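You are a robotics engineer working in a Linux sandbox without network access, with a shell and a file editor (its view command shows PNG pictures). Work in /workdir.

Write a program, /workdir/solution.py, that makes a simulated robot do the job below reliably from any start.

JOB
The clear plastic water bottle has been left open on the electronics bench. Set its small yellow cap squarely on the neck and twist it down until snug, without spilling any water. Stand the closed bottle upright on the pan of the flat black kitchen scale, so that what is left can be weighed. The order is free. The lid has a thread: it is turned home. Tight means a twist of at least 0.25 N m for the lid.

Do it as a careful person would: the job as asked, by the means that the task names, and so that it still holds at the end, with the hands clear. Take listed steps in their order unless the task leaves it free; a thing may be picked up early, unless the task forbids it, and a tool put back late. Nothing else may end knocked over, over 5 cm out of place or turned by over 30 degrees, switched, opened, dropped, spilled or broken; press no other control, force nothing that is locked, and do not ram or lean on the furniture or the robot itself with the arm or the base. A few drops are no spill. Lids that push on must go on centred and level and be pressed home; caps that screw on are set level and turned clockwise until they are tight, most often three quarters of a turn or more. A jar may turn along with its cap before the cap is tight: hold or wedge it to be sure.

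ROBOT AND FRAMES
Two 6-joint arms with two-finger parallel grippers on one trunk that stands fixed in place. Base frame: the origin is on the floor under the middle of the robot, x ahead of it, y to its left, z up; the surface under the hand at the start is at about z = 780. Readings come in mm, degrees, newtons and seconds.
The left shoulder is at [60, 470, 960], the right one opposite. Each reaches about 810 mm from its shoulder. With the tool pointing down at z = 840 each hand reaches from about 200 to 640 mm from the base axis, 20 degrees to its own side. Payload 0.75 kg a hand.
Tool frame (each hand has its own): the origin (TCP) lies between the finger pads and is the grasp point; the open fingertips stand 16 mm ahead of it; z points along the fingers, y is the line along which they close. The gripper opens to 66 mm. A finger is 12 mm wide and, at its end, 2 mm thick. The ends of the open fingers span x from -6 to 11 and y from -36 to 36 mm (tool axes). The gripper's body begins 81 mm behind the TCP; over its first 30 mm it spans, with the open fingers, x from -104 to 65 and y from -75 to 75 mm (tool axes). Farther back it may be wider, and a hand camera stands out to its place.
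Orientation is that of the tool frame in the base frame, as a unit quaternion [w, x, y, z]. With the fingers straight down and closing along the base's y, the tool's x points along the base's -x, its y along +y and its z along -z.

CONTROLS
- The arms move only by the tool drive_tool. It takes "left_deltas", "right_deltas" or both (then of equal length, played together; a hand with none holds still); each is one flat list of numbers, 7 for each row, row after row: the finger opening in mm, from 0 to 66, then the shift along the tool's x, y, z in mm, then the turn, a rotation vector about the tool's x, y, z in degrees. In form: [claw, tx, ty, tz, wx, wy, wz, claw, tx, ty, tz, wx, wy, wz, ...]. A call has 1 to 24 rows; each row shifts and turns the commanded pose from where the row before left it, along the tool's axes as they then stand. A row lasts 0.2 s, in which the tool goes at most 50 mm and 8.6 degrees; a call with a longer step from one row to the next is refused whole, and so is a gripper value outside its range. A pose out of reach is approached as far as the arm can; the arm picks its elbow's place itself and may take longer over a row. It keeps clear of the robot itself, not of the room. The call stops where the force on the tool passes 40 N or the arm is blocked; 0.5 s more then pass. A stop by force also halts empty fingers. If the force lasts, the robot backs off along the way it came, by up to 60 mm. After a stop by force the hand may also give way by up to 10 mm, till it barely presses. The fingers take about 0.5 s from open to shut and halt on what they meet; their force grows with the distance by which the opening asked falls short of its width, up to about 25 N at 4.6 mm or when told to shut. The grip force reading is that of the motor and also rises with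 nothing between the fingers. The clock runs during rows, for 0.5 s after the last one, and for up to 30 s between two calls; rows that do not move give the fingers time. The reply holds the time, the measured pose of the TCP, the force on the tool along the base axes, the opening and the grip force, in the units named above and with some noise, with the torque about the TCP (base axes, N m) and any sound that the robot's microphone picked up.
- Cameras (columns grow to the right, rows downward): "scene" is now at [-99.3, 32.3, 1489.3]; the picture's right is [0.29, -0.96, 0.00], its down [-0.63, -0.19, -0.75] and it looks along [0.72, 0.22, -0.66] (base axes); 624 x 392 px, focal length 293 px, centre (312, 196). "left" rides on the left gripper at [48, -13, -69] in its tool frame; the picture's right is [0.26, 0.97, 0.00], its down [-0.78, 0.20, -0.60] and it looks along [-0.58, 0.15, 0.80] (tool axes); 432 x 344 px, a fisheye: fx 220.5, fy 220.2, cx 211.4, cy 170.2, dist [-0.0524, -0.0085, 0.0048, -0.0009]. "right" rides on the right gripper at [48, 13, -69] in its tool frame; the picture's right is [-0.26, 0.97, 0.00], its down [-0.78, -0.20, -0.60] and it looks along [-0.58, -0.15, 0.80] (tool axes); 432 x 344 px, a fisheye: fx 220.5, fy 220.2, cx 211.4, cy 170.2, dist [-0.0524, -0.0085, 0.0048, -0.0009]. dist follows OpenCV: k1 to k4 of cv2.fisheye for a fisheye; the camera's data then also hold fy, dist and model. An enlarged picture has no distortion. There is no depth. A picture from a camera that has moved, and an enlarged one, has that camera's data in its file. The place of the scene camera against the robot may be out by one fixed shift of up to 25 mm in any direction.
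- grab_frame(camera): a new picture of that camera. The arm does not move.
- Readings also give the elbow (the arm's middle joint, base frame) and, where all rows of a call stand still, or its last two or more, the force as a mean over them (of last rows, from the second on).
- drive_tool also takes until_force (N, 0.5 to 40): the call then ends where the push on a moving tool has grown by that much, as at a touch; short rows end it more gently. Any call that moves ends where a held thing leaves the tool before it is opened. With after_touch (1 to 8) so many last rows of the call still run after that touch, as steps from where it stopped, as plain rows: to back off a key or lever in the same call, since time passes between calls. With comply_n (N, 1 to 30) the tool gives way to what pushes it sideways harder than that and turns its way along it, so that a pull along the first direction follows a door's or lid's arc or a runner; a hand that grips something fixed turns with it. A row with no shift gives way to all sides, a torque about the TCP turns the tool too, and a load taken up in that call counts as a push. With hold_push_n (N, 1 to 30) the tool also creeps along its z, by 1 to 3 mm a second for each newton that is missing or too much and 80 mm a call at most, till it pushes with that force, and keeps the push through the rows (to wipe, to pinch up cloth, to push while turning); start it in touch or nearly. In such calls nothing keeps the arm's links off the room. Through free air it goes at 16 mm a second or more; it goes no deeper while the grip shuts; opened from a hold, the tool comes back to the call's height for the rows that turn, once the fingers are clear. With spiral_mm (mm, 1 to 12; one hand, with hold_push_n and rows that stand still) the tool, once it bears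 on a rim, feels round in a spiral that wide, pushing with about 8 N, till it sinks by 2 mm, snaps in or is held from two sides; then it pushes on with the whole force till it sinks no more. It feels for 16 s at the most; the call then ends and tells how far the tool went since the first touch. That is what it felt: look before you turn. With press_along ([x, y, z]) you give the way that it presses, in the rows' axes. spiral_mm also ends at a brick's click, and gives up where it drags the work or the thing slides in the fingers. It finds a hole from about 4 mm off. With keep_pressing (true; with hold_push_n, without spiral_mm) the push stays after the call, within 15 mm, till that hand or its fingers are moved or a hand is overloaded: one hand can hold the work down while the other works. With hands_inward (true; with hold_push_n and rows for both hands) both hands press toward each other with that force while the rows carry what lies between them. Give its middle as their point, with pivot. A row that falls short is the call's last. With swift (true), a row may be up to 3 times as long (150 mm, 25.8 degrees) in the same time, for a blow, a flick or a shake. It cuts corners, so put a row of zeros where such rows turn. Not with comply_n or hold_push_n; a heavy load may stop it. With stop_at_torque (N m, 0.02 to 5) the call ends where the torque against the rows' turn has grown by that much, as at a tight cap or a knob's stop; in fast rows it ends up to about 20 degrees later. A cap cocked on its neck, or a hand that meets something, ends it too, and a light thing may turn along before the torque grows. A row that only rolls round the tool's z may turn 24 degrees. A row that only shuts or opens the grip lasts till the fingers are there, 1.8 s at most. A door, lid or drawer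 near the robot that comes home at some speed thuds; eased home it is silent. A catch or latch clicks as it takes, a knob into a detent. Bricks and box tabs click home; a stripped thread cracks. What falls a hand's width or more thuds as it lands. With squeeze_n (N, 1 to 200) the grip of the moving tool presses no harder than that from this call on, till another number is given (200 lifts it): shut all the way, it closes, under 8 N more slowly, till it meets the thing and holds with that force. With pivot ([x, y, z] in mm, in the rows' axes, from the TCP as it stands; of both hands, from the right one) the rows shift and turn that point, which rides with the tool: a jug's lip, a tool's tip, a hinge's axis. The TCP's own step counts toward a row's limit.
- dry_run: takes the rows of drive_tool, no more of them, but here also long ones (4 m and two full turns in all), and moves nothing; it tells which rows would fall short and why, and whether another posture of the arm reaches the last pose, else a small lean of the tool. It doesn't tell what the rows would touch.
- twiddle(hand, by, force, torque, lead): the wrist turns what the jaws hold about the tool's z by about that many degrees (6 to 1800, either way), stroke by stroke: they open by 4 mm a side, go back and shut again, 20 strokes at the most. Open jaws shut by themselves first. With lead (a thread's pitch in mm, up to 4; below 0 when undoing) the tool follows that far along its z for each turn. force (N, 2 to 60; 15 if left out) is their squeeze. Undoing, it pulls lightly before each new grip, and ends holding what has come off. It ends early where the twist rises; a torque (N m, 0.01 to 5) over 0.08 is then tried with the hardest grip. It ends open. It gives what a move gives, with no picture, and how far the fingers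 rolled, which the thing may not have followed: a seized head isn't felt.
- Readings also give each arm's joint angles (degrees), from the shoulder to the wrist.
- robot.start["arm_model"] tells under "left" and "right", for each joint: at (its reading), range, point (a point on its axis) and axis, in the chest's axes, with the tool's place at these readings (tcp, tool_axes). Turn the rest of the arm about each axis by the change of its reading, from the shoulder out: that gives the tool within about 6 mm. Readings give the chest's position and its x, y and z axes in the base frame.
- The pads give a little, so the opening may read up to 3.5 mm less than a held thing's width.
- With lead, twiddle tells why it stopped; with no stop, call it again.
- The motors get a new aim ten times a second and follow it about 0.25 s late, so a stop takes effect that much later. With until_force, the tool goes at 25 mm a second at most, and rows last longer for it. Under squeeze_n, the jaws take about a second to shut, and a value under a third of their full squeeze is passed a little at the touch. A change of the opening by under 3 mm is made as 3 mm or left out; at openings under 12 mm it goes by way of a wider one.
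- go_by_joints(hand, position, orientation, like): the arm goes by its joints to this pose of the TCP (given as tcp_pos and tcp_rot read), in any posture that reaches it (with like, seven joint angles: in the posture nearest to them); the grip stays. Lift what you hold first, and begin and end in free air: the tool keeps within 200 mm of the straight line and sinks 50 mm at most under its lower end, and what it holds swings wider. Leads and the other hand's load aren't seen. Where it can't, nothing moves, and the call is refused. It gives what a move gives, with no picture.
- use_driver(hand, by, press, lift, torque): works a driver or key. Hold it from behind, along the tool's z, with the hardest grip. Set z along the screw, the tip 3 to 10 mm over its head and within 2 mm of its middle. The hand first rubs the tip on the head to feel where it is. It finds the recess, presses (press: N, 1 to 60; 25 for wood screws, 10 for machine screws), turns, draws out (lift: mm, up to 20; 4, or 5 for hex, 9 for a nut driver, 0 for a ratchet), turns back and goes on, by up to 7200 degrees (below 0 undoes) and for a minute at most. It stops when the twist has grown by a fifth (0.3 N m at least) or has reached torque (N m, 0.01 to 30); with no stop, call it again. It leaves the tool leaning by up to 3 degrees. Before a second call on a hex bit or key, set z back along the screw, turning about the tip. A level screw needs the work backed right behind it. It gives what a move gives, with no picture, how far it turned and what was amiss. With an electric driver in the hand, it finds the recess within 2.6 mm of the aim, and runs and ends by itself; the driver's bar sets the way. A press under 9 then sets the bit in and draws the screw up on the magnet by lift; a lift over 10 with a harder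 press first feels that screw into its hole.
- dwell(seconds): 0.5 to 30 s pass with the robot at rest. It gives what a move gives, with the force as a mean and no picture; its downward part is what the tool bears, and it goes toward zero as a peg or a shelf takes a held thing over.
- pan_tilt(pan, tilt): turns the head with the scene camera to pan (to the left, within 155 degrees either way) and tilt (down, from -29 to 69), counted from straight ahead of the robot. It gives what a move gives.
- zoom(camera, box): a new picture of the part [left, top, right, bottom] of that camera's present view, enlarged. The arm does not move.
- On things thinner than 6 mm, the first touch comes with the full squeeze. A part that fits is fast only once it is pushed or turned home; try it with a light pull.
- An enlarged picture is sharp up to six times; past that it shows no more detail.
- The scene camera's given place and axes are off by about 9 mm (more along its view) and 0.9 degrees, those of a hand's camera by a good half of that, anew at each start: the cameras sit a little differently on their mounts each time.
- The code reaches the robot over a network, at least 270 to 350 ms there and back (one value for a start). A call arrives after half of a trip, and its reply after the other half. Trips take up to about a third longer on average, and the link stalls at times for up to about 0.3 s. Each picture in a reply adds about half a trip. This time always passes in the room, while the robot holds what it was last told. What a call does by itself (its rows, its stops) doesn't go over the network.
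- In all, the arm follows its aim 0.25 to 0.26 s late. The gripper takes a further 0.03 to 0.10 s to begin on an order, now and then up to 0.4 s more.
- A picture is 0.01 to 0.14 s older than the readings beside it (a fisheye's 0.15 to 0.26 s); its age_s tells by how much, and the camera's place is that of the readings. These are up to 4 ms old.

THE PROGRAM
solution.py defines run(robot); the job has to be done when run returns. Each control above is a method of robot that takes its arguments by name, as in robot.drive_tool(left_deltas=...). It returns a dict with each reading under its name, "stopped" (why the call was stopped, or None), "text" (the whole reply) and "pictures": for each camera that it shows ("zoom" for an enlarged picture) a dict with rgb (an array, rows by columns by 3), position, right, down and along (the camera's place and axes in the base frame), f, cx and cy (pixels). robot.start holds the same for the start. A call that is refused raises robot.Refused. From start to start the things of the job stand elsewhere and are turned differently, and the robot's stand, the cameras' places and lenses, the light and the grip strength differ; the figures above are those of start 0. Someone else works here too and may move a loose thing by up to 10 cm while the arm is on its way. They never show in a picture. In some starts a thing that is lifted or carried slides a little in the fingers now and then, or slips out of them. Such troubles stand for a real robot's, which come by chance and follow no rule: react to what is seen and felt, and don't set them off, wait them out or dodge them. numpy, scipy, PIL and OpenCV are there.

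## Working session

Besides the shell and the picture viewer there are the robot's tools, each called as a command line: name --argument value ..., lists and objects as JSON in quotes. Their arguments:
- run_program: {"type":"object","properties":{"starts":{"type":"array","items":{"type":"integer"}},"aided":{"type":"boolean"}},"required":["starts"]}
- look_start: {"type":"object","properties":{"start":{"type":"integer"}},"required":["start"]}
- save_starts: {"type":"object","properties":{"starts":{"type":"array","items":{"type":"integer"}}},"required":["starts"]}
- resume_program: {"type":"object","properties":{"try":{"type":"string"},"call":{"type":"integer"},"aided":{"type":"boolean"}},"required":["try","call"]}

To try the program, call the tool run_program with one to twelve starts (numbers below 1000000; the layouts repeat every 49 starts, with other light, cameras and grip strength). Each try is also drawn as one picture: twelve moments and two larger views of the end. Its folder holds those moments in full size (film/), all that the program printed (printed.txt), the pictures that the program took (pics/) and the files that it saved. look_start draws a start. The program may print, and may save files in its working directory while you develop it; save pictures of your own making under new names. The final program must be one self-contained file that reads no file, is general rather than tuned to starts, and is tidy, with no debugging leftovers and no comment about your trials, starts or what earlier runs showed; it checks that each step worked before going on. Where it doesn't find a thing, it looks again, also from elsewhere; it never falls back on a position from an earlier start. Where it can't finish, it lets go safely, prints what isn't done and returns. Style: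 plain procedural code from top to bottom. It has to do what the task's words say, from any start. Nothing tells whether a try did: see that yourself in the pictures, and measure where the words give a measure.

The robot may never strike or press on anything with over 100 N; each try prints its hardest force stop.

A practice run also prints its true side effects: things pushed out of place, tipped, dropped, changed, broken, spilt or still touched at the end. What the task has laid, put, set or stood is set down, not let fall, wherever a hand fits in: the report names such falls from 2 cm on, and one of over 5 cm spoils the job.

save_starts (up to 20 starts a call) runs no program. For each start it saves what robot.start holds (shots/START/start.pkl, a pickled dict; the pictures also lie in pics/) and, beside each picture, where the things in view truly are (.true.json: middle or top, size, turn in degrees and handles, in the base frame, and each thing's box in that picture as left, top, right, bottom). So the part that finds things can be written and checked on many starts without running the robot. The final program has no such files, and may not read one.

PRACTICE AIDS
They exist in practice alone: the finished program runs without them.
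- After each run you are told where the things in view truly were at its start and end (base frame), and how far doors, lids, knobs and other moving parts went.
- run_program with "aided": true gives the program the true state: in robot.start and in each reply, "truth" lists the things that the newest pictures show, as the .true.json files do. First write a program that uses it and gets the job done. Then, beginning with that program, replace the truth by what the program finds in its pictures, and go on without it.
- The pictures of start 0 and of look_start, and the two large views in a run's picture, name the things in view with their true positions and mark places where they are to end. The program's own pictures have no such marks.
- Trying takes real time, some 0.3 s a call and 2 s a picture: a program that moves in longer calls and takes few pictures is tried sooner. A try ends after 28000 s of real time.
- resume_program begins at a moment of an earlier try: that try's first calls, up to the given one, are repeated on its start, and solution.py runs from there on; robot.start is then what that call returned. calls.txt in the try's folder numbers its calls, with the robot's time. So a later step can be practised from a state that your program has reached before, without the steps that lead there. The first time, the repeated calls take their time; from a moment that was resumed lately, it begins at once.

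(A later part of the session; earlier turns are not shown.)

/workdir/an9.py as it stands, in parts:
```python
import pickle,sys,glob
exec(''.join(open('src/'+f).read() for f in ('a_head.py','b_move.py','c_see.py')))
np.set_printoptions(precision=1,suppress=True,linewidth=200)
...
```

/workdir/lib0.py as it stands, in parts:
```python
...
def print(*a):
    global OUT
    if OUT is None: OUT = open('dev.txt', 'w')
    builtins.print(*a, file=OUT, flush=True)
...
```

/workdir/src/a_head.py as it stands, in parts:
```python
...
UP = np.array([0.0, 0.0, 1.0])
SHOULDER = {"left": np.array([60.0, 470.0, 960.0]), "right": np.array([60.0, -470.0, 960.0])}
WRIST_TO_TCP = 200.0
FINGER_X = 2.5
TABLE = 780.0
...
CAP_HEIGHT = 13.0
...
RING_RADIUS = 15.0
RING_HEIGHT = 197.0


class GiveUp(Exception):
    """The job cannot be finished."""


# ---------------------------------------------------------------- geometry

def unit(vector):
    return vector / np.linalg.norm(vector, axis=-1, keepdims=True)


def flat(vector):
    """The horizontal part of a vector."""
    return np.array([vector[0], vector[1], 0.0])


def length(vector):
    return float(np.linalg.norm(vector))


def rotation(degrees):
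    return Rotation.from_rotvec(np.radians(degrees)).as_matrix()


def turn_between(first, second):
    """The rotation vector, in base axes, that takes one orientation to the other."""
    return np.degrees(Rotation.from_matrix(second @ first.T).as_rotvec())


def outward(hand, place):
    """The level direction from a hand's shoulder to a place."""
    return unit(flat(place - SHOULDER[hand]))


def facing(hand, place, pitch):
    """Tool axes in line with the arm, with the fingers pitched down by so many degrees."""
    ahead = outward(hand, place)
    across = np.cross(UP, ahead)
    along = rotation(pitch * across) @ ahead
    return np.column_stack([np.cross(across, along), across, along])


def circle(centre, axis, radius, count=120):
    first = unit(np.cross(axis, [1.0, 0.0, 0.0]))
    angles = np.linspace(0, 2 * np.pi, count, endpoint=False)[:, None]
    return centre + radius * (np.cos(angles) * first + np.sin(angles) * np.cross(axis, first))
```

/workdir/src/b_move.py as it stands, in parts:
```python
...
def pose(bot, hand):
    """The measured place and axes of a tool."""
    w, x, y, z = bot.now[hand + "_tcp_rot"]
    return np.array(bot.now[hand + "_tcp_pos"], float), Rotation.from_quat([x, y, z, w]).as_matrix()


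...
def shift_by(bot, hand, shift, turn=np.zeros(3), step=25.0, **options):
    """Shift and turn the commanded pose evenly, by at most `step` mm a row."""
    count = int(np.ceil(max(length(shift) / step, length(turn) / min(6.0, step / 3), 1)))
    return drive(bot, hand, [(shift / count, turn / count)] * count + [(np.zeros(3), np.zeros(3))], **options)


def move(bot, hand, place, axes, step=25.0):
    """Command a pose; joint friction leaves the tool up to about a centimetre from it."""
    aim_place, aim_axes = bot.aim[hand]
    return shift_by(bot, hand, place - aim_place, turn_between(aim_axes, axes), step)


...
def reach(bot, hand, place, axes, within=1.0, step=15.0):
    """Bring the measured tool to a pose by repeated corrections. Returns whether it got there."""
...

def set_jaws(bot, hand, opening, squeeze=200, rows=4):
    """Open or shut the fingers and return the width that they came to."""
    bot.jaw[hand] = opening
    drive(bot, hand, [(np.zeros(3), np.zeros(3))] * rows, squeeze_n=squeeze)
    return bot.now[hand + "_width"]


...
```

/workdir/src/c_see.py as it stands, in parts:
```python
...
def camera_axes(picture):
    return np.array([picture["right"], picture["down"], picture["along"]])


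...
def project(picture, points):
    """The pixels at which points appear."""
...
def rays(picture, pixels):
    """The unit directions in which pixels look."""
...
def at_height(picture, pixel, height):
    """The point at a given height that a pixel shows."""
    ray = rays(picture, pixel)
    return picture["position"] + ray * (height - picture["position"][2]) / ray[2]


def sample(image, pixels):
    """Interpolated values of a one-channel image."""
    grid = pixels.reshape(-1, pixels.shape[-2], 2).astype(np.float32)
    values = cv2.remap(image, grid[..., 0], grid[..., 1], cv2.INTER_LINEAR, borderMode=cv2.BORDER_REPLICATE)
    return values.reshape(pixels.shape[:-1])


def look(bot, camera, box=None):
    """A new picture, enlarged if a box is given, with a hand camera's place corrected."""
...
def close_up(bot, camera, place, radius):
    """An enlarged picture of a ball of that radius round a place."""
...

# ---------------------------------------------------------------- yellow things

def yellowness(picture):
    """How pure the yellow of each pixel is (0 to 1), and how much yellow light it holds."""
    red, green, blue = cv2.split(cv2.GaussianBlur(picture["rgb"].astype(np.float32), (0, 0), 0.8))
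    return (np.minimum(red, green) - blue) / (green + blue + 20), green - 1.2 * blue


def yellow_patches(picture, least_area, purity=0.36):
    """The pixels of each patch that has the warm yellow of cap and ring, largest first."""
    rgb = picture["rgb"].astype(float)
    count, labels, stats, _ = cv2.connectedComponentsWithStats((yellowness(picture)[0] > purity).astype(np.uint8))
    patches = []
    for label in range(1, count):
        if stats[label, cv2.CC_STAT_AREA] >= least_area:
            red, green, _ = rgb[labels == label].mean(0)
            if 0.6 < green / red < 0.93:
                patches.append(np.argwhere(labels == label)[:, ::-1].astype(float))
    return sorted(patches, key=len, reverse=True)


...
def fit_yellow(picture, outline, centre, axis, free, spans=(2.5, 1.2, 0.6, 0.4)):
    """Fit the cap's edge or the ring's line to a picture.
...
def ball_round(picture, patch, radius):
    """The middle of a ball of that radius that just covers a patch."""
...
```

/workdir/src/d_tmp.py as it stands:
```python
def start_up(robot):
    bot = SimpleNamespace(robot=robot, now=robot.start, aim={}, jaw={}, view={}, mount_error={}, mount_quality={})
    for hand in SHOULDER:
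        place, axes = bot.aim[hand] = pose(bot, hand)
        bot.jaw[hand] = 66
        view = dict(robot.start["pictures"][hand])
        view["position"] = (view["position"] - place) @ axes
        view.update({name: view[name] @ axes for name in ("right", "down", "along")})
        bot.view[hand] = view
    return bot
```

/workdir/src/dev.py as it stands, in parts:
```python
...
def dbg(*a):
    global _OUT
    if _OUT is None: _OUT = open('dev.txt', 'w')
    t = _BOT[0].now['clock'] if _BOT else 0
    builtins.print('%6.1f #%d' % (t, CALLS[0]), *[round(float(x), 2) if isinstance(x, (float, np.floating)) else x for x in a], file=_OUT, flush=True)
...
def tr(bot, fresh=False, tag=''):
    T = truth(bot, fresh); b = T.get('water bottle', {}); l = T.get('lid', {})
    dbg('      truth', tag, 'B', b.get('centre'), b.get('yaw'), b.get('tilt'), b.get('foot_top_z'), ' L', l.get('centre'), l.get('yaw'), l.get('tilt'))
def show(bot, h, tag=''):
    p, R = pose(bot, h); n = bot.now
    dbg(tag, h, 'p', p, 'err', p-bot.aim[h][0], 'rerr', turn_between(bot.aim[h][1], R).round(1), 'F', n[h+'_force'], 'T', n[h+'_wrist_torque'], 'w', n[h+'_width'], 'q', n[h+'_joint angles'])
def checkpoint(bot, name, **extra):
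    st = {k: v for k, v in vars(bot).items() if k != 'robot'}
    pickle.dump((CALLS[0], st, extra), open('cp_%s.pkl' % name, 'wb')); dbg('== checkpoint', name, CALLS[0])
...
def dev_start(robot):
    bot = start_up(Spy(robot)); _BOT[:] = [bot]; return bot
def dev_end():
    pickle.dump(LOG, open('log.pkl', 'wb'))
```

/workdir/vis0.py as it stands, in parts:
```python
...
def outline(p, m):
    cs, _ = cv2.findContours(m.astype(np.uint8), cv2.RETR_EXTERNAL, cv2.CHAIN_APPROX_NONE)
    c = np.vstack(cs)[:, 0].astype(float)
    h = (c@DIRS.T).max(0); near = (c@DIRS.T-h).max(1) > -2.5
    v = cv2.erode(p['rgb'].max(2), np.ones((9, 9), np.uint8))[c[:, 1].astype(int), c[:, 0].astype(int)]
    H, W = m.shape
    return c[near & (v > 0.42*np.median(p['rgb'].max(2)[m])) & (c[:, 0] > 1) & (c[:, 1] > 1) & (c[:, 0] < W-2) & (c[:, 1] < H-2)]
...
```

View /workdir/view/m.png

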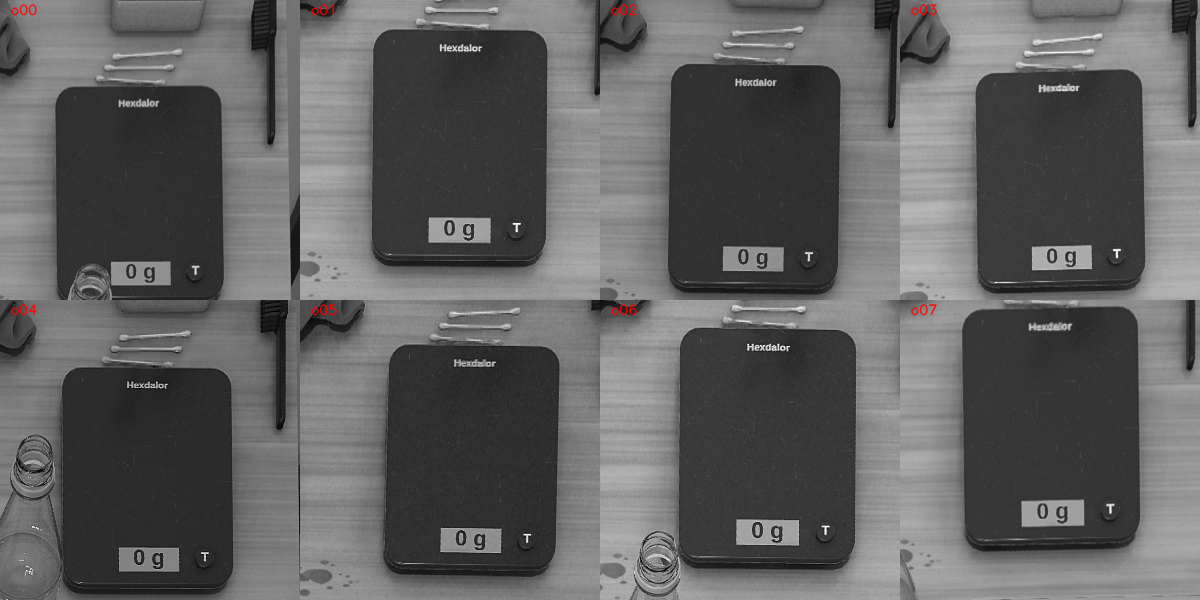

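```bash
cd /workdir/src && rm d_tmp.py && python3 - <<'EOF'
s=open('a_head.py').read()
s=s.replace('''RING_HEIGHT = 197.0
''','''RING_HEIGHT = 197.0
RIM_ABOVE_RING = 16.0
GRIP_BELOW_RING = 20.0
CAP_ABOVE_FOOT = 204.5
SCALE_SIZE = (220.0, 170.0)
SCALE_HEIGHT = 18.0
PAN_BEHIND_MIDDLE = 18.0

WORK_SPOT = np.array([345.0, -110.0, TABLE])
PARK = {"left": np.array([350.0, 360.0, 1100.0]), "right": np.array([330.0, -360.0, 1100.0])}
''')
open('a_head.py','w').write(s)
s=open('b_move.py').read()
s=s.replace('''def set_jaws(''','''def park_level(bot, hand):
    """Go to the parking place and swing the fingers level there, with the camera under the hand."""
    place = PARK[hand]
    move(bot, hand, place, facing(hand, place, 90), step=45)
    axes = facing(hand, place, 0)
    x, y, z, w = (float(part) for part in Rotation.from_matrix(axes).as_quat())
    bot.now = bot.robot.go_by_joints(hand=hand, position=place.tolist(), orientation=[w, x, y, z],
                                     like=[20, -20, 0, 150, 0, -40, 0])
    bot.aim[hand] = place, axes


def set_jaws(''')
open('b_move.py','w').write(s)
s=open('c_see.py').read()
s=s.replace('''def yellow_patches(picture, least_area, purity=0.36):
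    """The pixels of each patch that has the warm yellow of cap and ring, largest first."""
    rgb = picture["rgb"].astype(float)
    count, labels, stats, _ = cv2.connectedComponentsWithStats((yellowness(picture)[0] > purity).astype(np.uint8))
''','''def yellow_patches(picture, least_area, hidden=None):
    """The pixels of each patch that has the warm yellow of cap and ring, largest first."""
    rgb = picture["rgb"].astype(float)
    mask = (yellowness(picture)[0] > 0.26).astype(np.uint8)
    if hidden is not None:
        cv2.fillConvexPoly(mask, cv2.convexHull(project(picture, hidden).astype(np.int32)), 0)
    count, labels, stats, _ = cv2.connectedComponentsWithStats(mask)
''')
s=s.replace('''# ---------------------------------------------------------------- yellow things
''','''def calibrate_camera(bot, hand):
    """Find how a hand's camera sits on its mount by matching the edges of the open fingertips."""
    if bot.mount_quality.get(hand, 0) > 0.85:
        return
    picture = look(bot, hand, [114, 70, 314, 210])
    place, axes = pose(bot, hand)
    points, tangents = [], []
    for side in (-1, 1):
        corners = np.array([[-7.4, 0, 5], [-4.95, 0, 16], [4.95, 0, 16], [4.95, 1.7, 16], [5.4, 9.2, 7]])
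        corners = (corners + [FINGER_X, bot.now[hand + "_width"] / 2, 0]) * [1, side, 1]
        for start, end, count in zip(corners, corners[1:], (10, 12, 0, 10)):
            points += [start + share * (end - start) for share in np.linspace(0.1, 0.9, count)]
            tangents += [side * (end - start)] * count
    points = place + np.array(points) @ axes.T
    normals = unit(project(picture, points + 0.01 * np.array(tangents) @ axes.T) - project(picture, points))
    normals = normals @ [[0, -1], [1, 0]]
    error = np.zeros(3)
    for span, count, blur in ((10, 27, 0.55), (1.2, 11, 0.25), (0.3, 9, 0.2)):
        ticks = np.linspace(-span, span, count)
        trials = error + np.stack(np.meshgrid(ticks, ticks, 1.8 * ticks), -1).reshape(-1, 3) @ camera_axes(picture)
        pixels = project(picture, points + trials[:, None])
        blur *= picture["f"] / 100
        grey = np.log(cv2.GaussianBlur(picture["rgb"].astype(np.float32).mean(2), (0, 0), 0.8 * blur) + 8)
        contrast = sample(grey, pixels + 1.3 * blur * normals) - sample(grey, pixels - 1.3 * blur * normals)
        best = np.sqrt(contrast.clip(0)).mean(1).argmax()
        error = trials[best]
    quality = np.mean(contrast[best] > 0.15)
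    if quality > bot.mount_quality.get(hand, 0.5):
        bot.mount_error[hand] = bot.mount_error.get(hand, 0) + error @ axes
        bot.mount_quality[hand] = quality
    dbg("calib", hand, error @ axes, quality)


# ---------------------------------------------------------------- yellow things
''')
s+='''def pick_out(picture, outline, hidden=None):
    """The place of the cap's base or of the ring's middle in a close picture, or None."""
    for patch in yellow_patches(picture, 60, hidden)[:4]:
        if outline is cap_outline:
            guess = ball_round(picture, patch, 16.6) - UP * CAP_HEIGHT / 2
        else:
            guess = ball_round(picture, patch, 16.0)
        centre, _, share = fit_yellow(picture, outline, guess, UP, 3, (4, 2, 1, 0.6, 0.4))
        dbg("pick_out", outline.__name__, len(patch), guess, centre, share)
        if share > 0.62:
            return centre
    return None


def neck_from_side(picture, near, within):
    """The middle of the yellow band nearest to a place, judged from the angle that its width takes up."""
    found = []
    for patch in yellow_patches(picture, 25):
        directions = rays(picture, patch)
        ahead = unit(flat(directions.mean(0)))
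        bearings = np.arctan2(directions @ np.cross(UP, ahead), directions @ ahead)
        middle = (bearings.max() + bearings.min()) / 2
        distance = 15.7 / np.sin((np.ptp(bearings) + 1 / picture["f"]) / 2)
        aside = distance * np.sin(bearings - middle)
        to_wall = distance * np.cos(bearings - middle) - np.sqrt((15.7 ** 2 - aside ** 2).clip(0))
        rise = np.median(to_wall * directions[:, 2] / np.hypot(directions[:, 0], directions[:, 1]))
        centre = picture["position"] + distance * rotation(np.degrees(middle) * UP) @ ahead + rise * UP
        dbg("band", len(patch), centre)
        if length(centre - near) < within and abs(centre[2] - near[2]) < 50:
            found.append(centre)
    return found[0] if found else None


# ---------------------------------------------------------------- searching the bench

def turn_head(bot, pan, tilt=47):
    if bot.head != (pan, tilt):
        bot.now = bot.robot.pan_tilt(pan=pan, tilt=tilt)
        bot.head = (pan, tilt)
        bot.view["scene"] = look(bot, "scene")


def middle_of_scene(bot):
    height, width = bot.view["scene"]["rgb"].shape[:2]
    return look(bot, "scene", [width / 4, height / 4, 3 * width / 4, 3 * height / 4])


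def search_bench(bot, outline, height):
    """Look over the bench with the head for the cap or the ring at about that height; None if not seen."""
    for pan, tilt in HEAD_POSES:
        turn_head(bot, pan, tilt)
        picture = middle_of_scene(bot)
        for patch in yellow_patches(picture, 15):
            if abs(ball_round(picture, patch, 16.0)[2] - height) < 130:
                guess = at_height(picture, patch.mean(0), height)
                centre = pick_out(close_up(bot, "scene", guess, 40), outline)
                if centre is not None and abs(centre[2] - height) < 70:
                    return flat(centre) + height * UP
    return None


'''
open('c_see.py','w').write(s)
s=open('a_head.py').read()
s=s.replace('''PARK = ''','''HEAD_POSES = [(0, 47), (18, 50), (-18, 50), (0, 58)]
PARK = ''')
open('a_head.py','w').write(s)
EOF
cat > d_job.py <<'EOF'
# ---------------------------------------------------------------- the bottle

def start_up(robot):
    """Note where the hands are and how their cameras sit."""
    bot = SimpleNamespace(robot=robot, now=robot.start, head=None, aim={}, jaw={}, view={},
                          mount_error={}, mount_quality={})
    for hand in SHOULDER:
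        place, axes = bot.aim[hand] = pose(bot, hand)
        bot.jaw[hand] = 66
        view = dict(robot.start["pictures"][hand])
        view["position"] = (view["position"] - place) @ axes
        view.update({name: view[name] @ axes for name in ("right", "down", "along")})
        bot.view[hand] = view
    return bot


def close_on_bottle(bot, hand, band, band_above_ring):
    """Steer the level hand by its camera from afar onto the bottle's shoulder. Returns whether it holds it."""
    room = length(flat(band - SHOULDER[hand])) - 305
    stations = [(min(190, room), 25), (110, 15), (70, 0), (35, -5)]
    for _ in range(10):
        back, rise = stations[0]
        axes = facing(hand, band, 0)
        reach(bot, hand, band - back * axes[:, 2] + (rise - band_above_ring) * UP, axes, 3 if back < 80 else 9, 25)
        show(bot, hand, "station %d" % back)
        calibrate_camera(bot, hand)
        seen = neck_from_side(close_up(bot, hand, band, 20 + back / 4), band, 25 + back / 4)
        if seen is None:
            seen = neck_from_side(close_up(bot, hand, band, 130), band, 170)
        if seen is None:
            return False
        tr(bot); dbg("seen", seen, seen - band)
        if length(seen - band) < 6 + back / 3:
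            stations.pop(0)
        else:
            stations = [(110, 15), (70, 0), (35, -5)]
        band = seen
        if not stations:
            break
    else:
        return False
    axes = facing(hand, band, 0)
    reach(bot, hand, band - (GRIP_BELOW_RING + band_above_ring) * UP - FINGER_X * axes[:, 0], axes, 1.5, 8)
    show(bot, hand, "at bottle")
    set_jaws(bot, hand, 0, squeeze=8, rows=8)
    width = set_jaws(bot, hand, 0)
    show(bot, hand, "gripped"); tr(bot, True)
    return 26 < width < 39


def back_off(bot, hand, distance=110):
    """Open a level hand and draw it straight back from the bottle."""
    set_jaws(bot, hand, 66)
    place, axes = pose(bot, hand)
    shift_by(bot, hand, -distance * unit(flat(axes[:, 2])), step=12)


def grip_bottle(bot, hand, capped):
    """Find the bottle and take hold of it from the side, trying again if it has been moved or is missed."""
    band_above_ring = CAP_ABOVE_FOOT + CAP_HEIGHT / 2 - RING_HEIGHT if capped else 0
    for _ in range(4):
        if capped:
            place = search_bench(bot, cap_outline, TABLE + CAP_ABOVE_FOOT)
        else:
            place = search_bench(bot, ring_outline, TABLE + RING_HEIGHT)
        dbg("bottle in scene", place); tr(bot)
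        if place is not None:
            band = flat(place) + (TABLE + RING_HEIGHT + band_above_ring) * UP
            if close_on_bottle(bot, hand, band, band_above_ring):
                return
            back_off(bot, hand)
        move(bot, hand, PARK[hand], facing(hand, PARK[hand], 0))
    raise GiveUp("the bottle could not be found and gripped")


def lower_until_standing(bot, hand, expected):
    """Lower the held bottle until the hand no longer sinks, which should be near the expected height."""
    heights = [pose(bot, hand)[0][2]]
    for _ in range(40):
        shift_by(bot, hand, -4 * UP, step=2)
        heights.append(pose(bot, hand)[0][2])
        show(bot, hand, "lower"); tr(bot, True)
        stalled = len(heights) > 3 and heights[-4] - heights[-1] < 3
        if stalled and heights[0] - heights[-1] > 6 or heights[-1] < expected - 25:
            return True
    return False


def carry(bot, hand, target):
    """Carry the lifted bottle level to a place of the tool, slowly and in short legs."""
    while True:
        place, axes = pose(bot, hand)
        way = target - place
        legs = np.ceil(length(flat(way)) / 60)
        goal = flat(place + way / max(legs, 1)) + target[2] * UP
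        shift_by(bot, hand, goal - place, turn_between(axes, facing(hand, goal, 0)), step=7)
        show(bot, hand, "carry"); tr(bot, True)
        if legs <= 1:
            return


def lift(bot, hand, rise):
    """Raise the held bottle straight up, and return the height of the tool at which it stood."""
    place, axes = pose(bot, hand)
    for _ in range(12):
        now_place, now_axes = pose(bot, hand)
        miss = place + rise * UP - now_place
        if miss[2] < 3:
            break
        shift_by(bot, hand, 0.5 * flat(miss) + min(miss[2], 10) * UP, 0.5 * turn_between(now_axes, axes), step=4)
        show(bot, hand, "lift"); tr(bot, True)
    return place[2]


def shift_bottle(bot, spot):
    """Stand the open bottle on another spot of the bench with the left hand, which keeps hold of it."""
    standing = lift(bot, "left", 22)
    carry(bot, "left", flat(spot) + (standing + 22) * UP)
    lower_until_standing(bot, "left", standing)


# ---------------------------------------------------------------- the cap

def pick_cap(bot, base):
    """Steer the right hand down over the cap and grip it. Returns its base in tool axes, or None."""
    set_jaws(bot, "right", 66, rows=1)
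    ahead = outward("right", base)
    above = flat(base) - max(0, length(flat(base - SHOULDER["right"])) - 440) * ahead + 1060 * UP
    move(bot, "right", above, facing("right", base, 90), step=40)
    stations = [(160, 40), (75, 0), (42, 0)]
    for _ in range(8):
        rise, back = stations[0]
        axes = facing("right", base, 90)
        reach(bot, "right", base + rise * UP - back * ahead, axes, 2 if rise < 50 else 10, 25)
        show(bot, "right", "station %d" % rise)
        calibrate_camera(bot, "right")
        seen = pick_out(close_up(bot, "right", base, 20 + rise / 4), cap_outline)
        if seen is None:
            seen = pick_out(close_up(bot, "right", base, 130), cap_outline)
        if seen is None:
            return None
        tr(bot); dbg("seen", seen, seen - base)
        if length(seen - base) < 5 + rise / 3:
            stations.pop(0)
        else:
            stations = [(75, 0), (42, 0)]
        base = seen
        if not stations:
            break
    else:
        return None
    for rise in (26, 18):
        reach(bot, "right", base + rise * UP - CAP_X * axes[:, 0], axes, 1.0, 6)
        base = fit_yellow(close_up(bot, "right", base, 24), cap_outline, base, UP, 3)[0]
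        place, now_axes = pose(bot, "right")
        show(bot, "right", "low"); dbg("cap in tool", (base - place) @ now_axes)
    set_jaws(bot, "right", 0, squeeze=8, rows=8)
    width = set_jaws(bot, "right", 0)
    show(bot, "right", "gripped"); tr(bot, True)
    if not 27 < width < 34:
        return None
    place, axes = pose(bot, "right")
    base = fit_yellow(close_up(bot, "right", base, 24), cap_outline, base, UP, 3)[0]
    dbg("cap in tool", (base - place) @ axes)
    return (base - place) @ axes


EOF
sed -i 's/^FINGER_X = 2.5/FINGER_X = 2.5\nCAP_X = 1.5/' a_head.py
cat > ../e14.py <<'EOF'
def run(robot):
  bot = dev_start(robot)
  try:
    move(bot, "right", PARK["right"], facing("right", PARK["right"], 90), step=45)
    park_level(bot, "left")
    grip_bottle(bot, "left", False)
    checkpoint(bot, "held")
    cap = search_bench(bot, cap_outline, TABLE); dbg("cap in scene", cap)
    bottle = pose(bot, "left")[0]
    if cap is None or bottle[1] - cap[1] < 190:
        shift_bottle(bot, np.array([380, 150, TABLE]))
        cap = search_bench(bot, cap_outline, TABLE); dbg("cap in scene", cap)
    checkpoint(bot, "clear", cap=cap)
    held = pick_cap(bot, cap)
    shift_by(bot, "right", 60 * UP, step=10); show(bot, "right", "up"); tr(bot, True)
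    P = np.array([340., -190, 1080]); move(bot, "right", P, facing("right", P, 90)); show(bot, "right", "wait"); tr(bot, True)
    shift_bottle(bot, WORK_SPOT)
    checkpoint(bot, "ready", held=held)
    ring = flat(pose(bot, "left")[0]) + (TABLE + RING_HEIGHT) * UP
    R = facing("right", ring, 90)
    for up, dx in ((65, -15), (45, 0), (30, 0), (18, 0), (10, 0), (5, 0)):
        reach(bot, "right", ring + (RIM_ABOVE_RING + up) * UP - R @ held + dx * R[:, 0], R, 1.0 if up < 40 else 4, 8)
        show(bot, "right", "over %d" % up); bot.tag = 'over'
        P, A = pose(bot, "right"); cap = P + A @ held
        pic = close_up(bot, "right", (cap + ring) / 2 + 6 * UP, 26 + up * (.2 if up < 60 else .8))
        cap, _, sc = fit_yellow(pic, cap_outline, cap, UP, 3); c5, ca, sc5 = fit_yellow(pic, cap_outline, cap, UP, 5)
        held = (cap - P) @ A
        if up > 60:
            ring = pick_out(pic, ring_outline, np.vstack([circle(cap + h * UP, UP, 17.5) for h in (-1, 14)]))
        ring, _, sr = fit_yellow(pic, ring_outline, ring, UP, 3); r5, ra, sr5 = fit_yellow(pic, ring_outline, ring, UP, 5)
        dbg("held", held, sc, "axis", np.degrees(ca[:2]), sc5, "| ring", ring, sr, "axis", np.degrees(ra[:2]), sr5, r5, "| cap-ring", cap - ring); tr(bot)
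    checkpoint(bot, "over", held=held, ring=ring)
  finally:
    dev_end()
EOF
cat > ../mk.sh <<'EOF'
#!/bin/sh
cd /workdir/src && cat a_head.py b_move.py c_see.py d_job.py $(ls e_*.py 2>/dev/null) dev.py ../$1 > ../solution.py && cd .. && python3 -m py_compile solution.py
EOF
chmod +x ../mk.sh; ../mk.sh e14.py
```

```text
(no output)
```

run_program --starts '[0,1]' --aided true

```text
start 0: the program crashed; ended at 177 s after 146 calls; force stops 0; side effects: bottle is still touched; bottle/cap is still touched; picture: runs/017_start0/film.png
truly, at the start (base frame, mm): water bottle middle [462.0, 43.0, 886.0], turned 107.0 degrees; kitchen scale pan top [675.0, -140.0, 798.0], turned -90.0 degrees; lid middle [450.0, -100.0, 786.0], turned -90.0 degrees
truly, at the end (base frame, mm): water bottle middle [326.0, -118.0, 887.0], turned 89.0 degrees; kitchen scale pan top [675.0, -140.0, 798.0], turned -90.0 degrees; lid middle [356.0, -100.0, 1067.0], turned -83.0 degrees; kitchen scale tare button middle [571.0, -195.0, 799.0], slid to -0.0 (shut 0.0, open 2.0); kitchen scale middle [657.0, -140.0, 789.0], turned -90.0 degrees; pitch stick middle [649.0, 98.0, 842.0], turned to -0.0 degrees (shut 0.0, open 24.0); radio transmitter middle [649.0, 140.0, 800.0], turned -90.0 degrees; radio power key middle [649.0, 140.0, 820.0], slid to -0.0 (shut 0.0, open 2.0)
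truly, parts that move: kitchen scale tare button slides from 0 (shut) to 2 (open) mm: -0 at the start, -0 to -0 on the way, -0 at the end; throttle stick turns from 0 (shut) to 48 (open) degrees: -0 at the start, -0 to -0 on the way, -0 at the end; arming switch turns from 0 (shut) to 40 (open) degrees: -0 at the start, -0 to -0 on the way, -0 at the end; pitch stick turns from 0 (shut) to 24 (open) degrees: -0 at the start, -0 to -0 on the way, -0 at the end; radio power key slides from 0 (shut) to 2 (open) mm: -0 at the start, -0 to -0 on the way, -0 at the end
Traceback (most recent call last):
  File "solution.py", line 681, in run
    ring, _, sr = fit_yellow(pic, ring_outline, ring, UP, 3); r5, ra, sr5 = fit_yellow(pic, ring_outline, ring, UP, 5)
                  ~~~~~~~~~~^^^^^^^^^^^^^^^^^^^^^^^^^^^^^^^^
  File "solution.py", line 329, in fit_yellow
    points, normals = outline(picture, centre, axis)
                      ~~~~~~~^^^^^^^^^^^^^^^^^^^^^^^
  File "solution.py", line 312, in ring_outline
    points = circle(centre, axis, RING_RADIUS)
  File "solution.py", line 81, in circle
    return centre + radius * (np.cos(angles) * first + np.sin(angles) * np.cross(axis, first))
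           ~~~~~~~^~~~~~~~~~~~~~~~~~~~~~~~~~~~~~~~~~~~~~~~~~~~~~~~~~~~~~~~~~~~~~~~~~~~~~~~~~~~
TypeError: unsupported operand type(s) for +: 'NoneType' and 'float'

start 1: the program crashed; ended at 226 s after 200 calls; force stops 3, the hardest at 40 N; side effects: bottle is still touched; bottle/cap is still touched; picture: runs/017_start1/film.png
truly, at the start (base frame, mm): water bottle middle [373.0, -65.0, 886.0], turned 104.0 degrees; kitchen scale pan top [675.0, -140.0, 798.0], turned -90.0 degrees; lid middle [450.0, -100.0, 786.0], turned -90.0 degrees; kitchen scale tare button middle [571.0, -195.0, 799.0], slid to -0.0 (shut 0.0, open 2.0)
truly, at the end (base frame, mm): water bottle middle [342.0, -103.0, 888.0], turned 105.0 degrees; lid middle [353.0, -100.0, 1065.0], turned -80.0 degrees; kitchen scale tare button middle [571.0, -195.0, 799.0], slid to -0.0 (shut 0.0, open 2.0); kitchen scale middle [657.0, -140.0, 789.0], turned -90.0 degrees; pitch stick middle [649.0, 98.0, 842.0], turned to -0.0 degrees (shut 0.0, open 24.0); radio transmitter middle [649.0, 140.0, 800.0], turned -90.0 degrees; radio power key middle [649.0, 140.0, 820.0], slid to -0.0 (shut 0.0, open 2.0); throttle stick middle [641.0, 182.0, 840.0], turned to -0.0 degrees (shut 0.0, open 48.0)
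truly, parts that move: kitchen scale tare button slides from 0 (shut) to 2 (open) mm: -0 at the start, -0 to -0 on the way, -0 at the end; throttle stick turns from 0 (shut) to 48 (open) degrees: -0 at the start, -0 to -0 on the way, -0 at the end; pitch stick turns from 0 (shut) to 24 (open) degrees: -0 at the start, -0 to -0 on the way, -0 at the end; radio power key slides from 0 (shut) to 2 (open) mm: -0 at the start, -0 to -0 on the way, -0 at the end; arming switch turns from 0 (shut) to 40 (open) degrees: -0 at the start, -0 to -0 on the way, -0 at the end
Traceback (most recent call last):
  File "solution.py", line 681, in run
    ring, _, sr = fit_yellow(pic, ring_outline, ring, UP, 3); r5, ra, sr5 = fit_yellow(pic, ring_outline, ring, UP, 5)
                  ~~~~~~~~~~^^^^^^^^^^^^^^^^^^^^^^^^^^^^^^^^
  File "solution.py", line 329, in fit_yellow
    points, normals = outline(picture, centre, axis)
                      ~~~~~~~^^^^^^^^^^^^^^^^^^^^^^^
  File "solution.py", line 312, in ring_outline
    points = circle(centre, axis, RING_RADIUS)
  File "solution.py", line 81, in circle
    return centre + radius * (np.cos(angles) * first + np.sin(angles) * np.cross(axis, first))
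           ~~~~~~~^~~~~~~~~~~~~~~~~~~~~~~~~~~~~~~~~~~~~~~~~~~~~~~~~~~~~~~~~~~~~~~~~~~~~~~~~~~~
TypeError: unsupported operand type(s) for +: 'NoneType' and 'float'
```

```bash
cd /workdir && cat > dv.py <<'EOF'
import sys,re
# compact view of a dev.txt: dv.py run [from_call [to_call]] [-f]  (-f keeps forces)
a=[x for x in sys.argv[1:] if not x.startswith('-')];lo=int(a[1]) if len(a)>1 else 0;hi=int(a[2]) if len(a)>2 else 10**9
prev=''
for l in open(f'runs/{a[0]}/dev.txt'):
    m=re.match(r'\s*([\d.]+) #(\d+) (.*)',l)
    if not m or not lo<=int(m[2])<=hi: continue
    t=m[3]
    if '-f' not in sys.argv: t=re.sub(r' F \[.*?\] T \[.*?\]','',t)
    if '-q' not in sys.argv: t=re.sub(r' q \[.*?\]','',t)
    t=re.sub(r'(\d\.\d)\d',r'\1',t) if '-p' not in sys.argv else t
    t=re.sub(r'\s+',' ',t).replace('[ ','[').replace(' ]',']').replace('.0,','').replace('.0]',']').replace('L None None None','').replace('B None None None None','')
    if t.startswith(' truth'): prev+=' |'+t[6:]
    else:
        if prev: print(prev[:230])
        prev=f'#{m[2]} {t}'
print(prev[:230])
EOF
python3 dv.py 017_start0
```

```text
#7 pick_out ring_outline 954 [828.3 -139.0 798] [828.3 -139.0 798] 0.0
#7 pick_out ring_outline 748 [473.7 30.5 968.2] [459.6 29.9 980.6] 0.8
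#7 bottle in scene [459.6 29.9 977.] | B [462 43 886] 107.0 0 [780 993] L [450 -100 786] -90.0 0
#8 station 190 left p [329.5 174.2 1002.4] err [-0.8 3.4 -5.8] rerr [1. 0.6 0.] w 66.0
#9 calib left [-1.2 3.2 2.8] 0.9
#10 band 744 [489.4 58.9 977.1] | B [462 43 886] 107.0 0 [780 993] L [450 -100 786] -90.0 0
#10 seen [489.4 58.9 977.1] [29.7 29.0 0.1]
#11 station 110 left p [408.3 133.5 993.] err [-2.4 1.9 -4.9] rerr [0.4 0.6 -0.2] w 66.0
#12 band 1682 [484.2 57.2 978.7]
#12 band 303 [993.4 -177.9 845.1]
#12 band 70 [1175.3 -466.8 1106.1]
#12 band 69 [907.3 -311.9 1057.9]
#12 band 34 [1964.3 -713.8 638.8] | B [462 43 886] 107.0 0 [780 993] L [450 -100 786] -90.0 0
#12 seen [484.2 57.2 978.7] [-5.1 -1.6 1.6]
#13 station 70 left p [434.6 107.1 977.9] err [-2. 2.9 -5.7] rerr [0.5 0.6 -0.1] w 66.0
#14 band 2988 [482.3 56.6 979.7]
#14 band 56 [1572.7 -835.8 1396]
#14 band 35 [1411.4 -763.8 1346.5]
#14 band 29 [2351.9 -1342.3 1682.5] | B [462 43 886] 107.0 0 [780 993] L [450 -100 786] -90.0 0
#14 seen [482.3 56.6 979.7] [-1.9 -0.6 0.9]
#15 station 35 left p [458.5 80.4 974.2] err [-0.8 2.2 -6.2] rerr [0.7 0.7 0.3] w 66.0
#16 band 4667 [479.9 56.1 980.5]
#16 band 1026 [714.6 -138. 1102.8]
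#16 band 739 [834.8 -173.7 1156.7]
#16 band 58 [1964.7 -1470.3 2029.7] | B [462 43 886] 107.0 0 [780 993] L [450 -100 786] -90.0 0
#16 seen [479.9 56.1 980.5] [-2.4 -0.5 0.8]
#19 at bottle left p [480.3 55.8 963.8] err [-1.7 0.2 -8.] rerr [0.9 0.8 -0.1] w 66.0
#21 gripped left p [480.7 55.9 962.5] err [-1.3 0.3 -9.3] rerr [0.9 0.9 -0.] w 32.5 | B [463 44 887] 108.0 1 [780 994] L [450 -100 786] -90.0 0
#22 == checkpoint held 22
#24 pick_out cap_outline 3261 [450.5 -114.7 773.7] [448.9 -114.5 776.1] 0.9
#24 cap in scene [448.9 -114.5 780.]
#25 lift left p [480.7 55.2 962.5] err [-1.3 -0.3 -19.3] rerr [1.4 1.2 0.1] w 32.5 | B [463 43 887] 108.0 1 [780 994] L [450 -100 786] -90.0 0
#27 lift left p [480.6 54.9 962.5] err [-1.4 -1. -29.3] rerr [2.2 2. -0.1] w 32.5 | B [463 43 887] 108.0 0 [780 993] L [450 -100 786] -90.0 0
#29 lift left p [480.8 55.4 962.7] err [-1.2 -1. -39.1] rerr [2.9 3. -0.1] w 32.5 | B [463 44 887] 108.0 1 [780 994] L [450 -100 786] -90.0 0
#31 lift left p [481.7 56.8 969.5] err [-0.3 0.1 -42.3] rerr [3.2 3.4 0.] w 32.5 | B [465 44 894] 108.0 1 [787 1001] L [450 -100 786] -90.0 0
#33 lift left p [480.7 55.7 979.4] err [-0.8 -0.5 -42.4] rerr [3.3 3.4 -0.3] w 32.5 | B [464 43 904] 108.0 1 [797 1011] L [450 -100 786] -90.0 0
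#35 lift left p [481.7 57.1 983.7] err [0.1 0.8 -43.2] rerr [3.2 3.5 0.1] w 32.5 | B [466 44 908] 108.0 2 [801 1015] L [450 -100 786] -90.0 0
#37 carry left p [449.2 86.2 993.1] err [1.5 -1.0 -34.6] rerr [2.9 2.9 -0.] w 32.5 | B [433 73 917] 108.0 2 [810 1025] L [450 -100 786] -90.0 0
#39 carry left p [414.3 118.2 989.2] err [1.2 -0.9 -29.9] rerr [2.7 2.7 0.1] w 32.5 | B [398 105 914] 107.0 2 [806 1021] L [450 -100 786] -90.0 0
#41 carry left p [379.9 150. 989.6] err [1.1 -0.9 -24.8] rerr [2.5 2.4 0.] w 32.5 | B [364 137 914] 107.0 2 [807 1022] L [450 -100 786] -90.0 0
#43 lower left p [379.1 150.7 992.4] err [0.3 -0.2 -18.] rerr [1.9 1.7 0.] w 32.5 | B [364 137 917] 107.0 3 [809 1025] L [450 -100 786] -90.0 0
#45 lower left p [379. 150.9 994.8] err [0.2 -0.0 -11.6] rerr [1.3 1.1 0.] w 32.5 | B [364 136 919] 107.0 3 [811 1028] L [450 -100 786] -90.0 0
#47 lower left p [378.9 151.1 994.5] err [0.1 0.1 -7.9] rerr [1. 0.8 -0.] w 32.3 | B [364 136 919] 107.0 3 [811 1027] L [450 -100 786] -90.0 0
#49 lower left p [378.5 151.2 991.1] err [-0.2 0.2 -7.3] rerr [1. 0.8 -0.] w 32.3 | B [364 137 916] 107.0 3 [807 1024] L [450 -100 786] -90.0 0
#51 lower left p [378.8 151.2 986.5] err [0.0 0.2 -7.9] rerr [1.1 0.9 0.] w 32.3 | B [364 137 911] 107.0 3 [803 1019] L [450 -100 786] -90.0 0
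#53 lower left p [378.6 151.2 983.] err [-0.1 0.2 -7.4] rerr [1.1 0.8 -0.] w 32.3 | B [364 136 907] 107.0 3 [799 1016] L [450 -100 786] -90.0 0
#55 lower left p [378.6 151.2 979.4] err [-0.1 0.2 -7.] rerr [1. 0.8 -0.2] w 32.3 | B [363 136 904] 107.0 3 [796 1012] L [450 -100 786] -90.0 0
#57 lower left p [378.3 151.6 975.5] err [-0.4 0.6 -6.9] rerr [1. 0.8 -0.2] w 32.3 | B [363 136 900] 107.0 3 [792 1008] L [450 -100 786] -90.0 0
#59 lower left p [378.1 151.6 970.5] err [-0.6 0.6 -7.9] rerr [1.1 0.8 -0.] w 32.3 | B [363 137 895] 107.0 3 [787 1003] L [450 -100 786] -90.0 0
#61 lower left p [378.2 151.8 966.5] err [-0.5 0.8 -7.9] rerr [1.1 0.9 0.] w 32.3 | B [363 137 891] 107.0 3 [783 999] L [450 -100 786] -90.0 0
#63 lower left p [378.2 151.7 963.2] err [-0.5 0.7 -7.2] rerr [1.1 0.8 -0.] w 32.3 | B [362 137 888] 107.0 3 [780 996] L [450 -100 786] -90.0 0
#65 lower left p [378.2 151.8 963.3] err [-0.5 0.8 -3.1] rerr [0.6 0.3 -0.] w 32.3 | B [362 137 888] 107.0 3 [780 996] L [450 -100 786] -90.0 0
#67 lower left p [378.3 151.7 963.3] err [-0.4 0.7 0.9] rerr [0. -0.3 0.] w 32.1 | B [363 137 888] 107.0 3 [780 995] L [450 -100 786] -90.0 0
#69 lower left p [378.9 151. 963.2] err [0.1 0.0 4.8] rerr [-0.3 -0.7 -0.] w 32.1 | B [363 136 887] 107.0 3 [780 995] L [450 -100 786] -90.0 0
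#72 pick_out cap_outline 3264 [450.9 -114.8 773.1] [449.2 -114.4 775.6] 0.9
#72 cap in scene [449.2 -114.4 780.]
#72 == checkpoint clear 72
#75 station 160 right p [421.1 -140.3 944.7] err [1.0 -0.1 7.7] rerr [0.8 -0.2 -0.3] w 66.0
#76 calib right [3.0 0.7 -7.1] 0.7
#77 pick_out cap_outline 8401 [447.0 -94.9 776.9] [446.2 -95.9 780.2] 0.9 | B [363 136 887] 107.0 2 [779 995] L [450 -100 786] -90.0 0
#77 seen [446.2 -95.9 780.2] [-3.0 18.5 0.2]
#78 station 75 right p [445.7 -98. 850.1] err [0.5 -2.2 2.5] rerr [0.2 0.5 -0.1] w 66.0
#79 calib right [0.1 -0.1 -0.1] 1.0
#80 pick_out cap_outline 20616 [449.6 -98.8 777.7] [448.8 -99.1 780.1] 0.8 | B [363 136 887] 107.0 2 [779 995] L [450 -100 786] -90.0 0
#80 seen [448.8 -99.1 780.1] [2.6 -3.2 -0.1]
#85 station 42 right p [448.7 -100.5 821.7] err [-1.6 0.7 1.2] rerr [-0.2 0.5 0.2] w 66.0
#86 pick_out cap_outline 36324 [450.5 -100.2 778.3] [449.9 -100.4 780.2] 0.8 | B [363 136 887] 107.0 2 [779 995] L [450 -100 786] -90.0 0
#86 seen [449.9 -100.4 780.2] [1.1 -1.3 0.1]
#94 low right p [450.3 -100.5 805.6] err [0.7 0.1 2.7] rerr [0.1 0.1 0.1] w 66.0
#94 cap in tool [-0.5 -0.2 25.3]
#97 low right p [452.3 -98.9 798.3] err [2.2 1.6 4.1] rerr [0.5 -0.2 0.] w 66.0
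#97 cap in tool [2.6 -0.6 18.1]
#99 gripped right p [450.9 -98.3 797.7] err [0.8 2.2 3.5] rerr [0.6 0.1 -0.] w 30.8 | B [364 136 887] 107.0 2 [779 995] L [448 -99 787] -89.0 0
#101 cap in tool [2.3 0.0 17.2]
#102 up right p [445.8 -103.8 832.9] err [-4.2 -3.2 -21.2] rerr [-1.5 1.9 0.] w 30.6 | B [364 136 887] 107.0 2 [779 995] L [444 -105 822] -90.0 3
#104 wait right p [340.9 -190.1 1067.4] err [0.9 -0.1 -12.6] rerr [-1.2 1.4 0.] w 30.6 | B [363 136 887] 107.0 2 [779 995] L [340 -193 1058] -89.0 2
#106 lift left p [380.3 149.5 962.8] err [1.5 -1.4 -5.6] rerr [0.4 0.2 -0.2] w 32.1 | B [364 135 887] 107.0 2 [779 995] L [340 -193 1059] -89.0 2
#108 lift left p [378.8 150.1 963.1] err [0.2 -1.1 -15.3] rerr [1.3 1.3 -0.3] w 32.1 | B [363 136 887] 107.0 2 [780 995] L [340 -192 1059] -89.0 2
#110 lift left p [379.9 151.2 964.8] err [0.8 -0.0 -23.6] rerr [2.2 2.4 -0.1] w 32.1 | B [364 137 889] 107.0 2 [782 997] L [340 -192 1060] -89.0 2
#112 lift left p [379.5 151.3 972.7] err [0.4 0.5 -25.7] rerr [2.5 2.5 -0.] w 32.1 | B [365 136 899] 107.0 3 [790 1007] L [340 -192 1061] -89.0 2
#114 lift left p [379.4 151.4 981.6] err [0.1 1.2 -26.8] rerr [2.7 2.6 0.] w 32.1 | B [365 136 906] 107.0 3 [797 1014] L [340 -192 1061] -89.0 1
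#116 lift left p [379.6 150.8 985.7] err [0.0 1.3 -26.3] rerr [2.9 2.9 0.1] w 32.1 | B [365 136 910] 107.0 3 [801 1018] L [340 -192 1062] -89.0 1
#118 carry left p [371.8 100.9 996.9] err [-0.8 3.6 -14.6] rerr [1.6 1.4 0.1] w 32.0 | B [354 90 921] 103.0 1 [813 1028] L [340 -192 1062] -89.0 1
#120 carry left p [364.1 47.1 987.] err [-1.8 2.5 -12.8] rerr [1.6 1.1 -0.1] w 32.0 | B [345 38 911] 98.0 2 [803 1019] L [340 -192 1063] -89.0 1
#122 carry left p [359.6 -3.9 983.3] err [0.0 3.8 -14.7] rerr [1.6 1. 0.2] w 32.0 | B [340 -11 907] 95.0 2 [799 1014] L [340 -192 1063] -89.0 1
#124 carry left p [351.3 -57.2 983.5] err [-0.9 3.6 -16.4] rerr [2. 1.1 -0.] w 32.0 | B [331 -63 906] 92.0 2 [798 1014] L [340 -192 1064] -89.0 1
#126 carry left p [345.3 -111. 982.3] err [-0.6 2.6 -19.3] rerr [2.1 1. -0.1] w 32.0 | B [326 -116 905] 89.0 2 [797 1013] L [340 -192 1064] -89.0 1
#128 lower left p [345.7 -111.5 978.2] err [-0.2 2.1 -19.4] rerr [2.5 1.1 -0.1] w 32.0 | B [326 -116 901] 89.0 2 [793 1009] L [339 -192 1064] -89.0 1
#130 lower left p [345.7 -111.7 976.7] err [-0.2 1.9 -16.9] rerr [2.2 1. -0.1] w 32.0 | B [326 -117 899] 89.0 2 [791 1007] L [339 -192 1064] -89.0 1
#132 lower left p [345.9 -112.2 971.7] err [-0.0 1.4 -17.9] rerr [2.2 0.9 -0.1] w 32.0 | B [326 -117 894] 89.0 2 [787 1002] L [339 -192 1065] -89.0 1
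#134 lower left p [345.8 -112.3 967.6] err [-0.1 1.3 -18.] rerr [2.3 1. -0.1] w 32.0 | B [326 -117 890] 89.0 2 [782 998] L [339 -192 1065] -89.0 1
#136 lower left p [345.7 -112.5 965.8] err [-0.2 1.1 -15.8] rerr [2.1 1. -0.1] w 32.0 | B [326 -118 888] 89.0 2 [781 996] L [339 -193 1065] -89.0 1
#138 lower left p [345.7 -112.4 964.6] err [-0.2 1.2 -13.] rerr [1.8 0.7 -0.2] w 32.0 | B [326 -118 887] 89.0 1 [779 995] L [339 -193 1065] -89.0 1
#140 lower left p [345.6 -112.3 964.6] err [-0.3 1.3 -9.] rerr [1.4 0.5 -0.1] w 32.0 | B [326 -118 887] 89.0 1 [779 995] L [339 -193 1065] -89.0 1
#142 lower left p [345.6 -112.3 964.6] err [-0.3 1.3 -5.] rerr [0.9 0.2 -0.1] w 32.0 | B [326 -118 887] 89.0 1 [779 995] L [339 -193 1066] -89.0 1
#143 == checkpoint ready 143
#145 over 65 right p [356.9 -98.1 1078.2] err [1.7 -0.8 4.6] rerr [0.4 -0.1 -0.3] w 30.6
```

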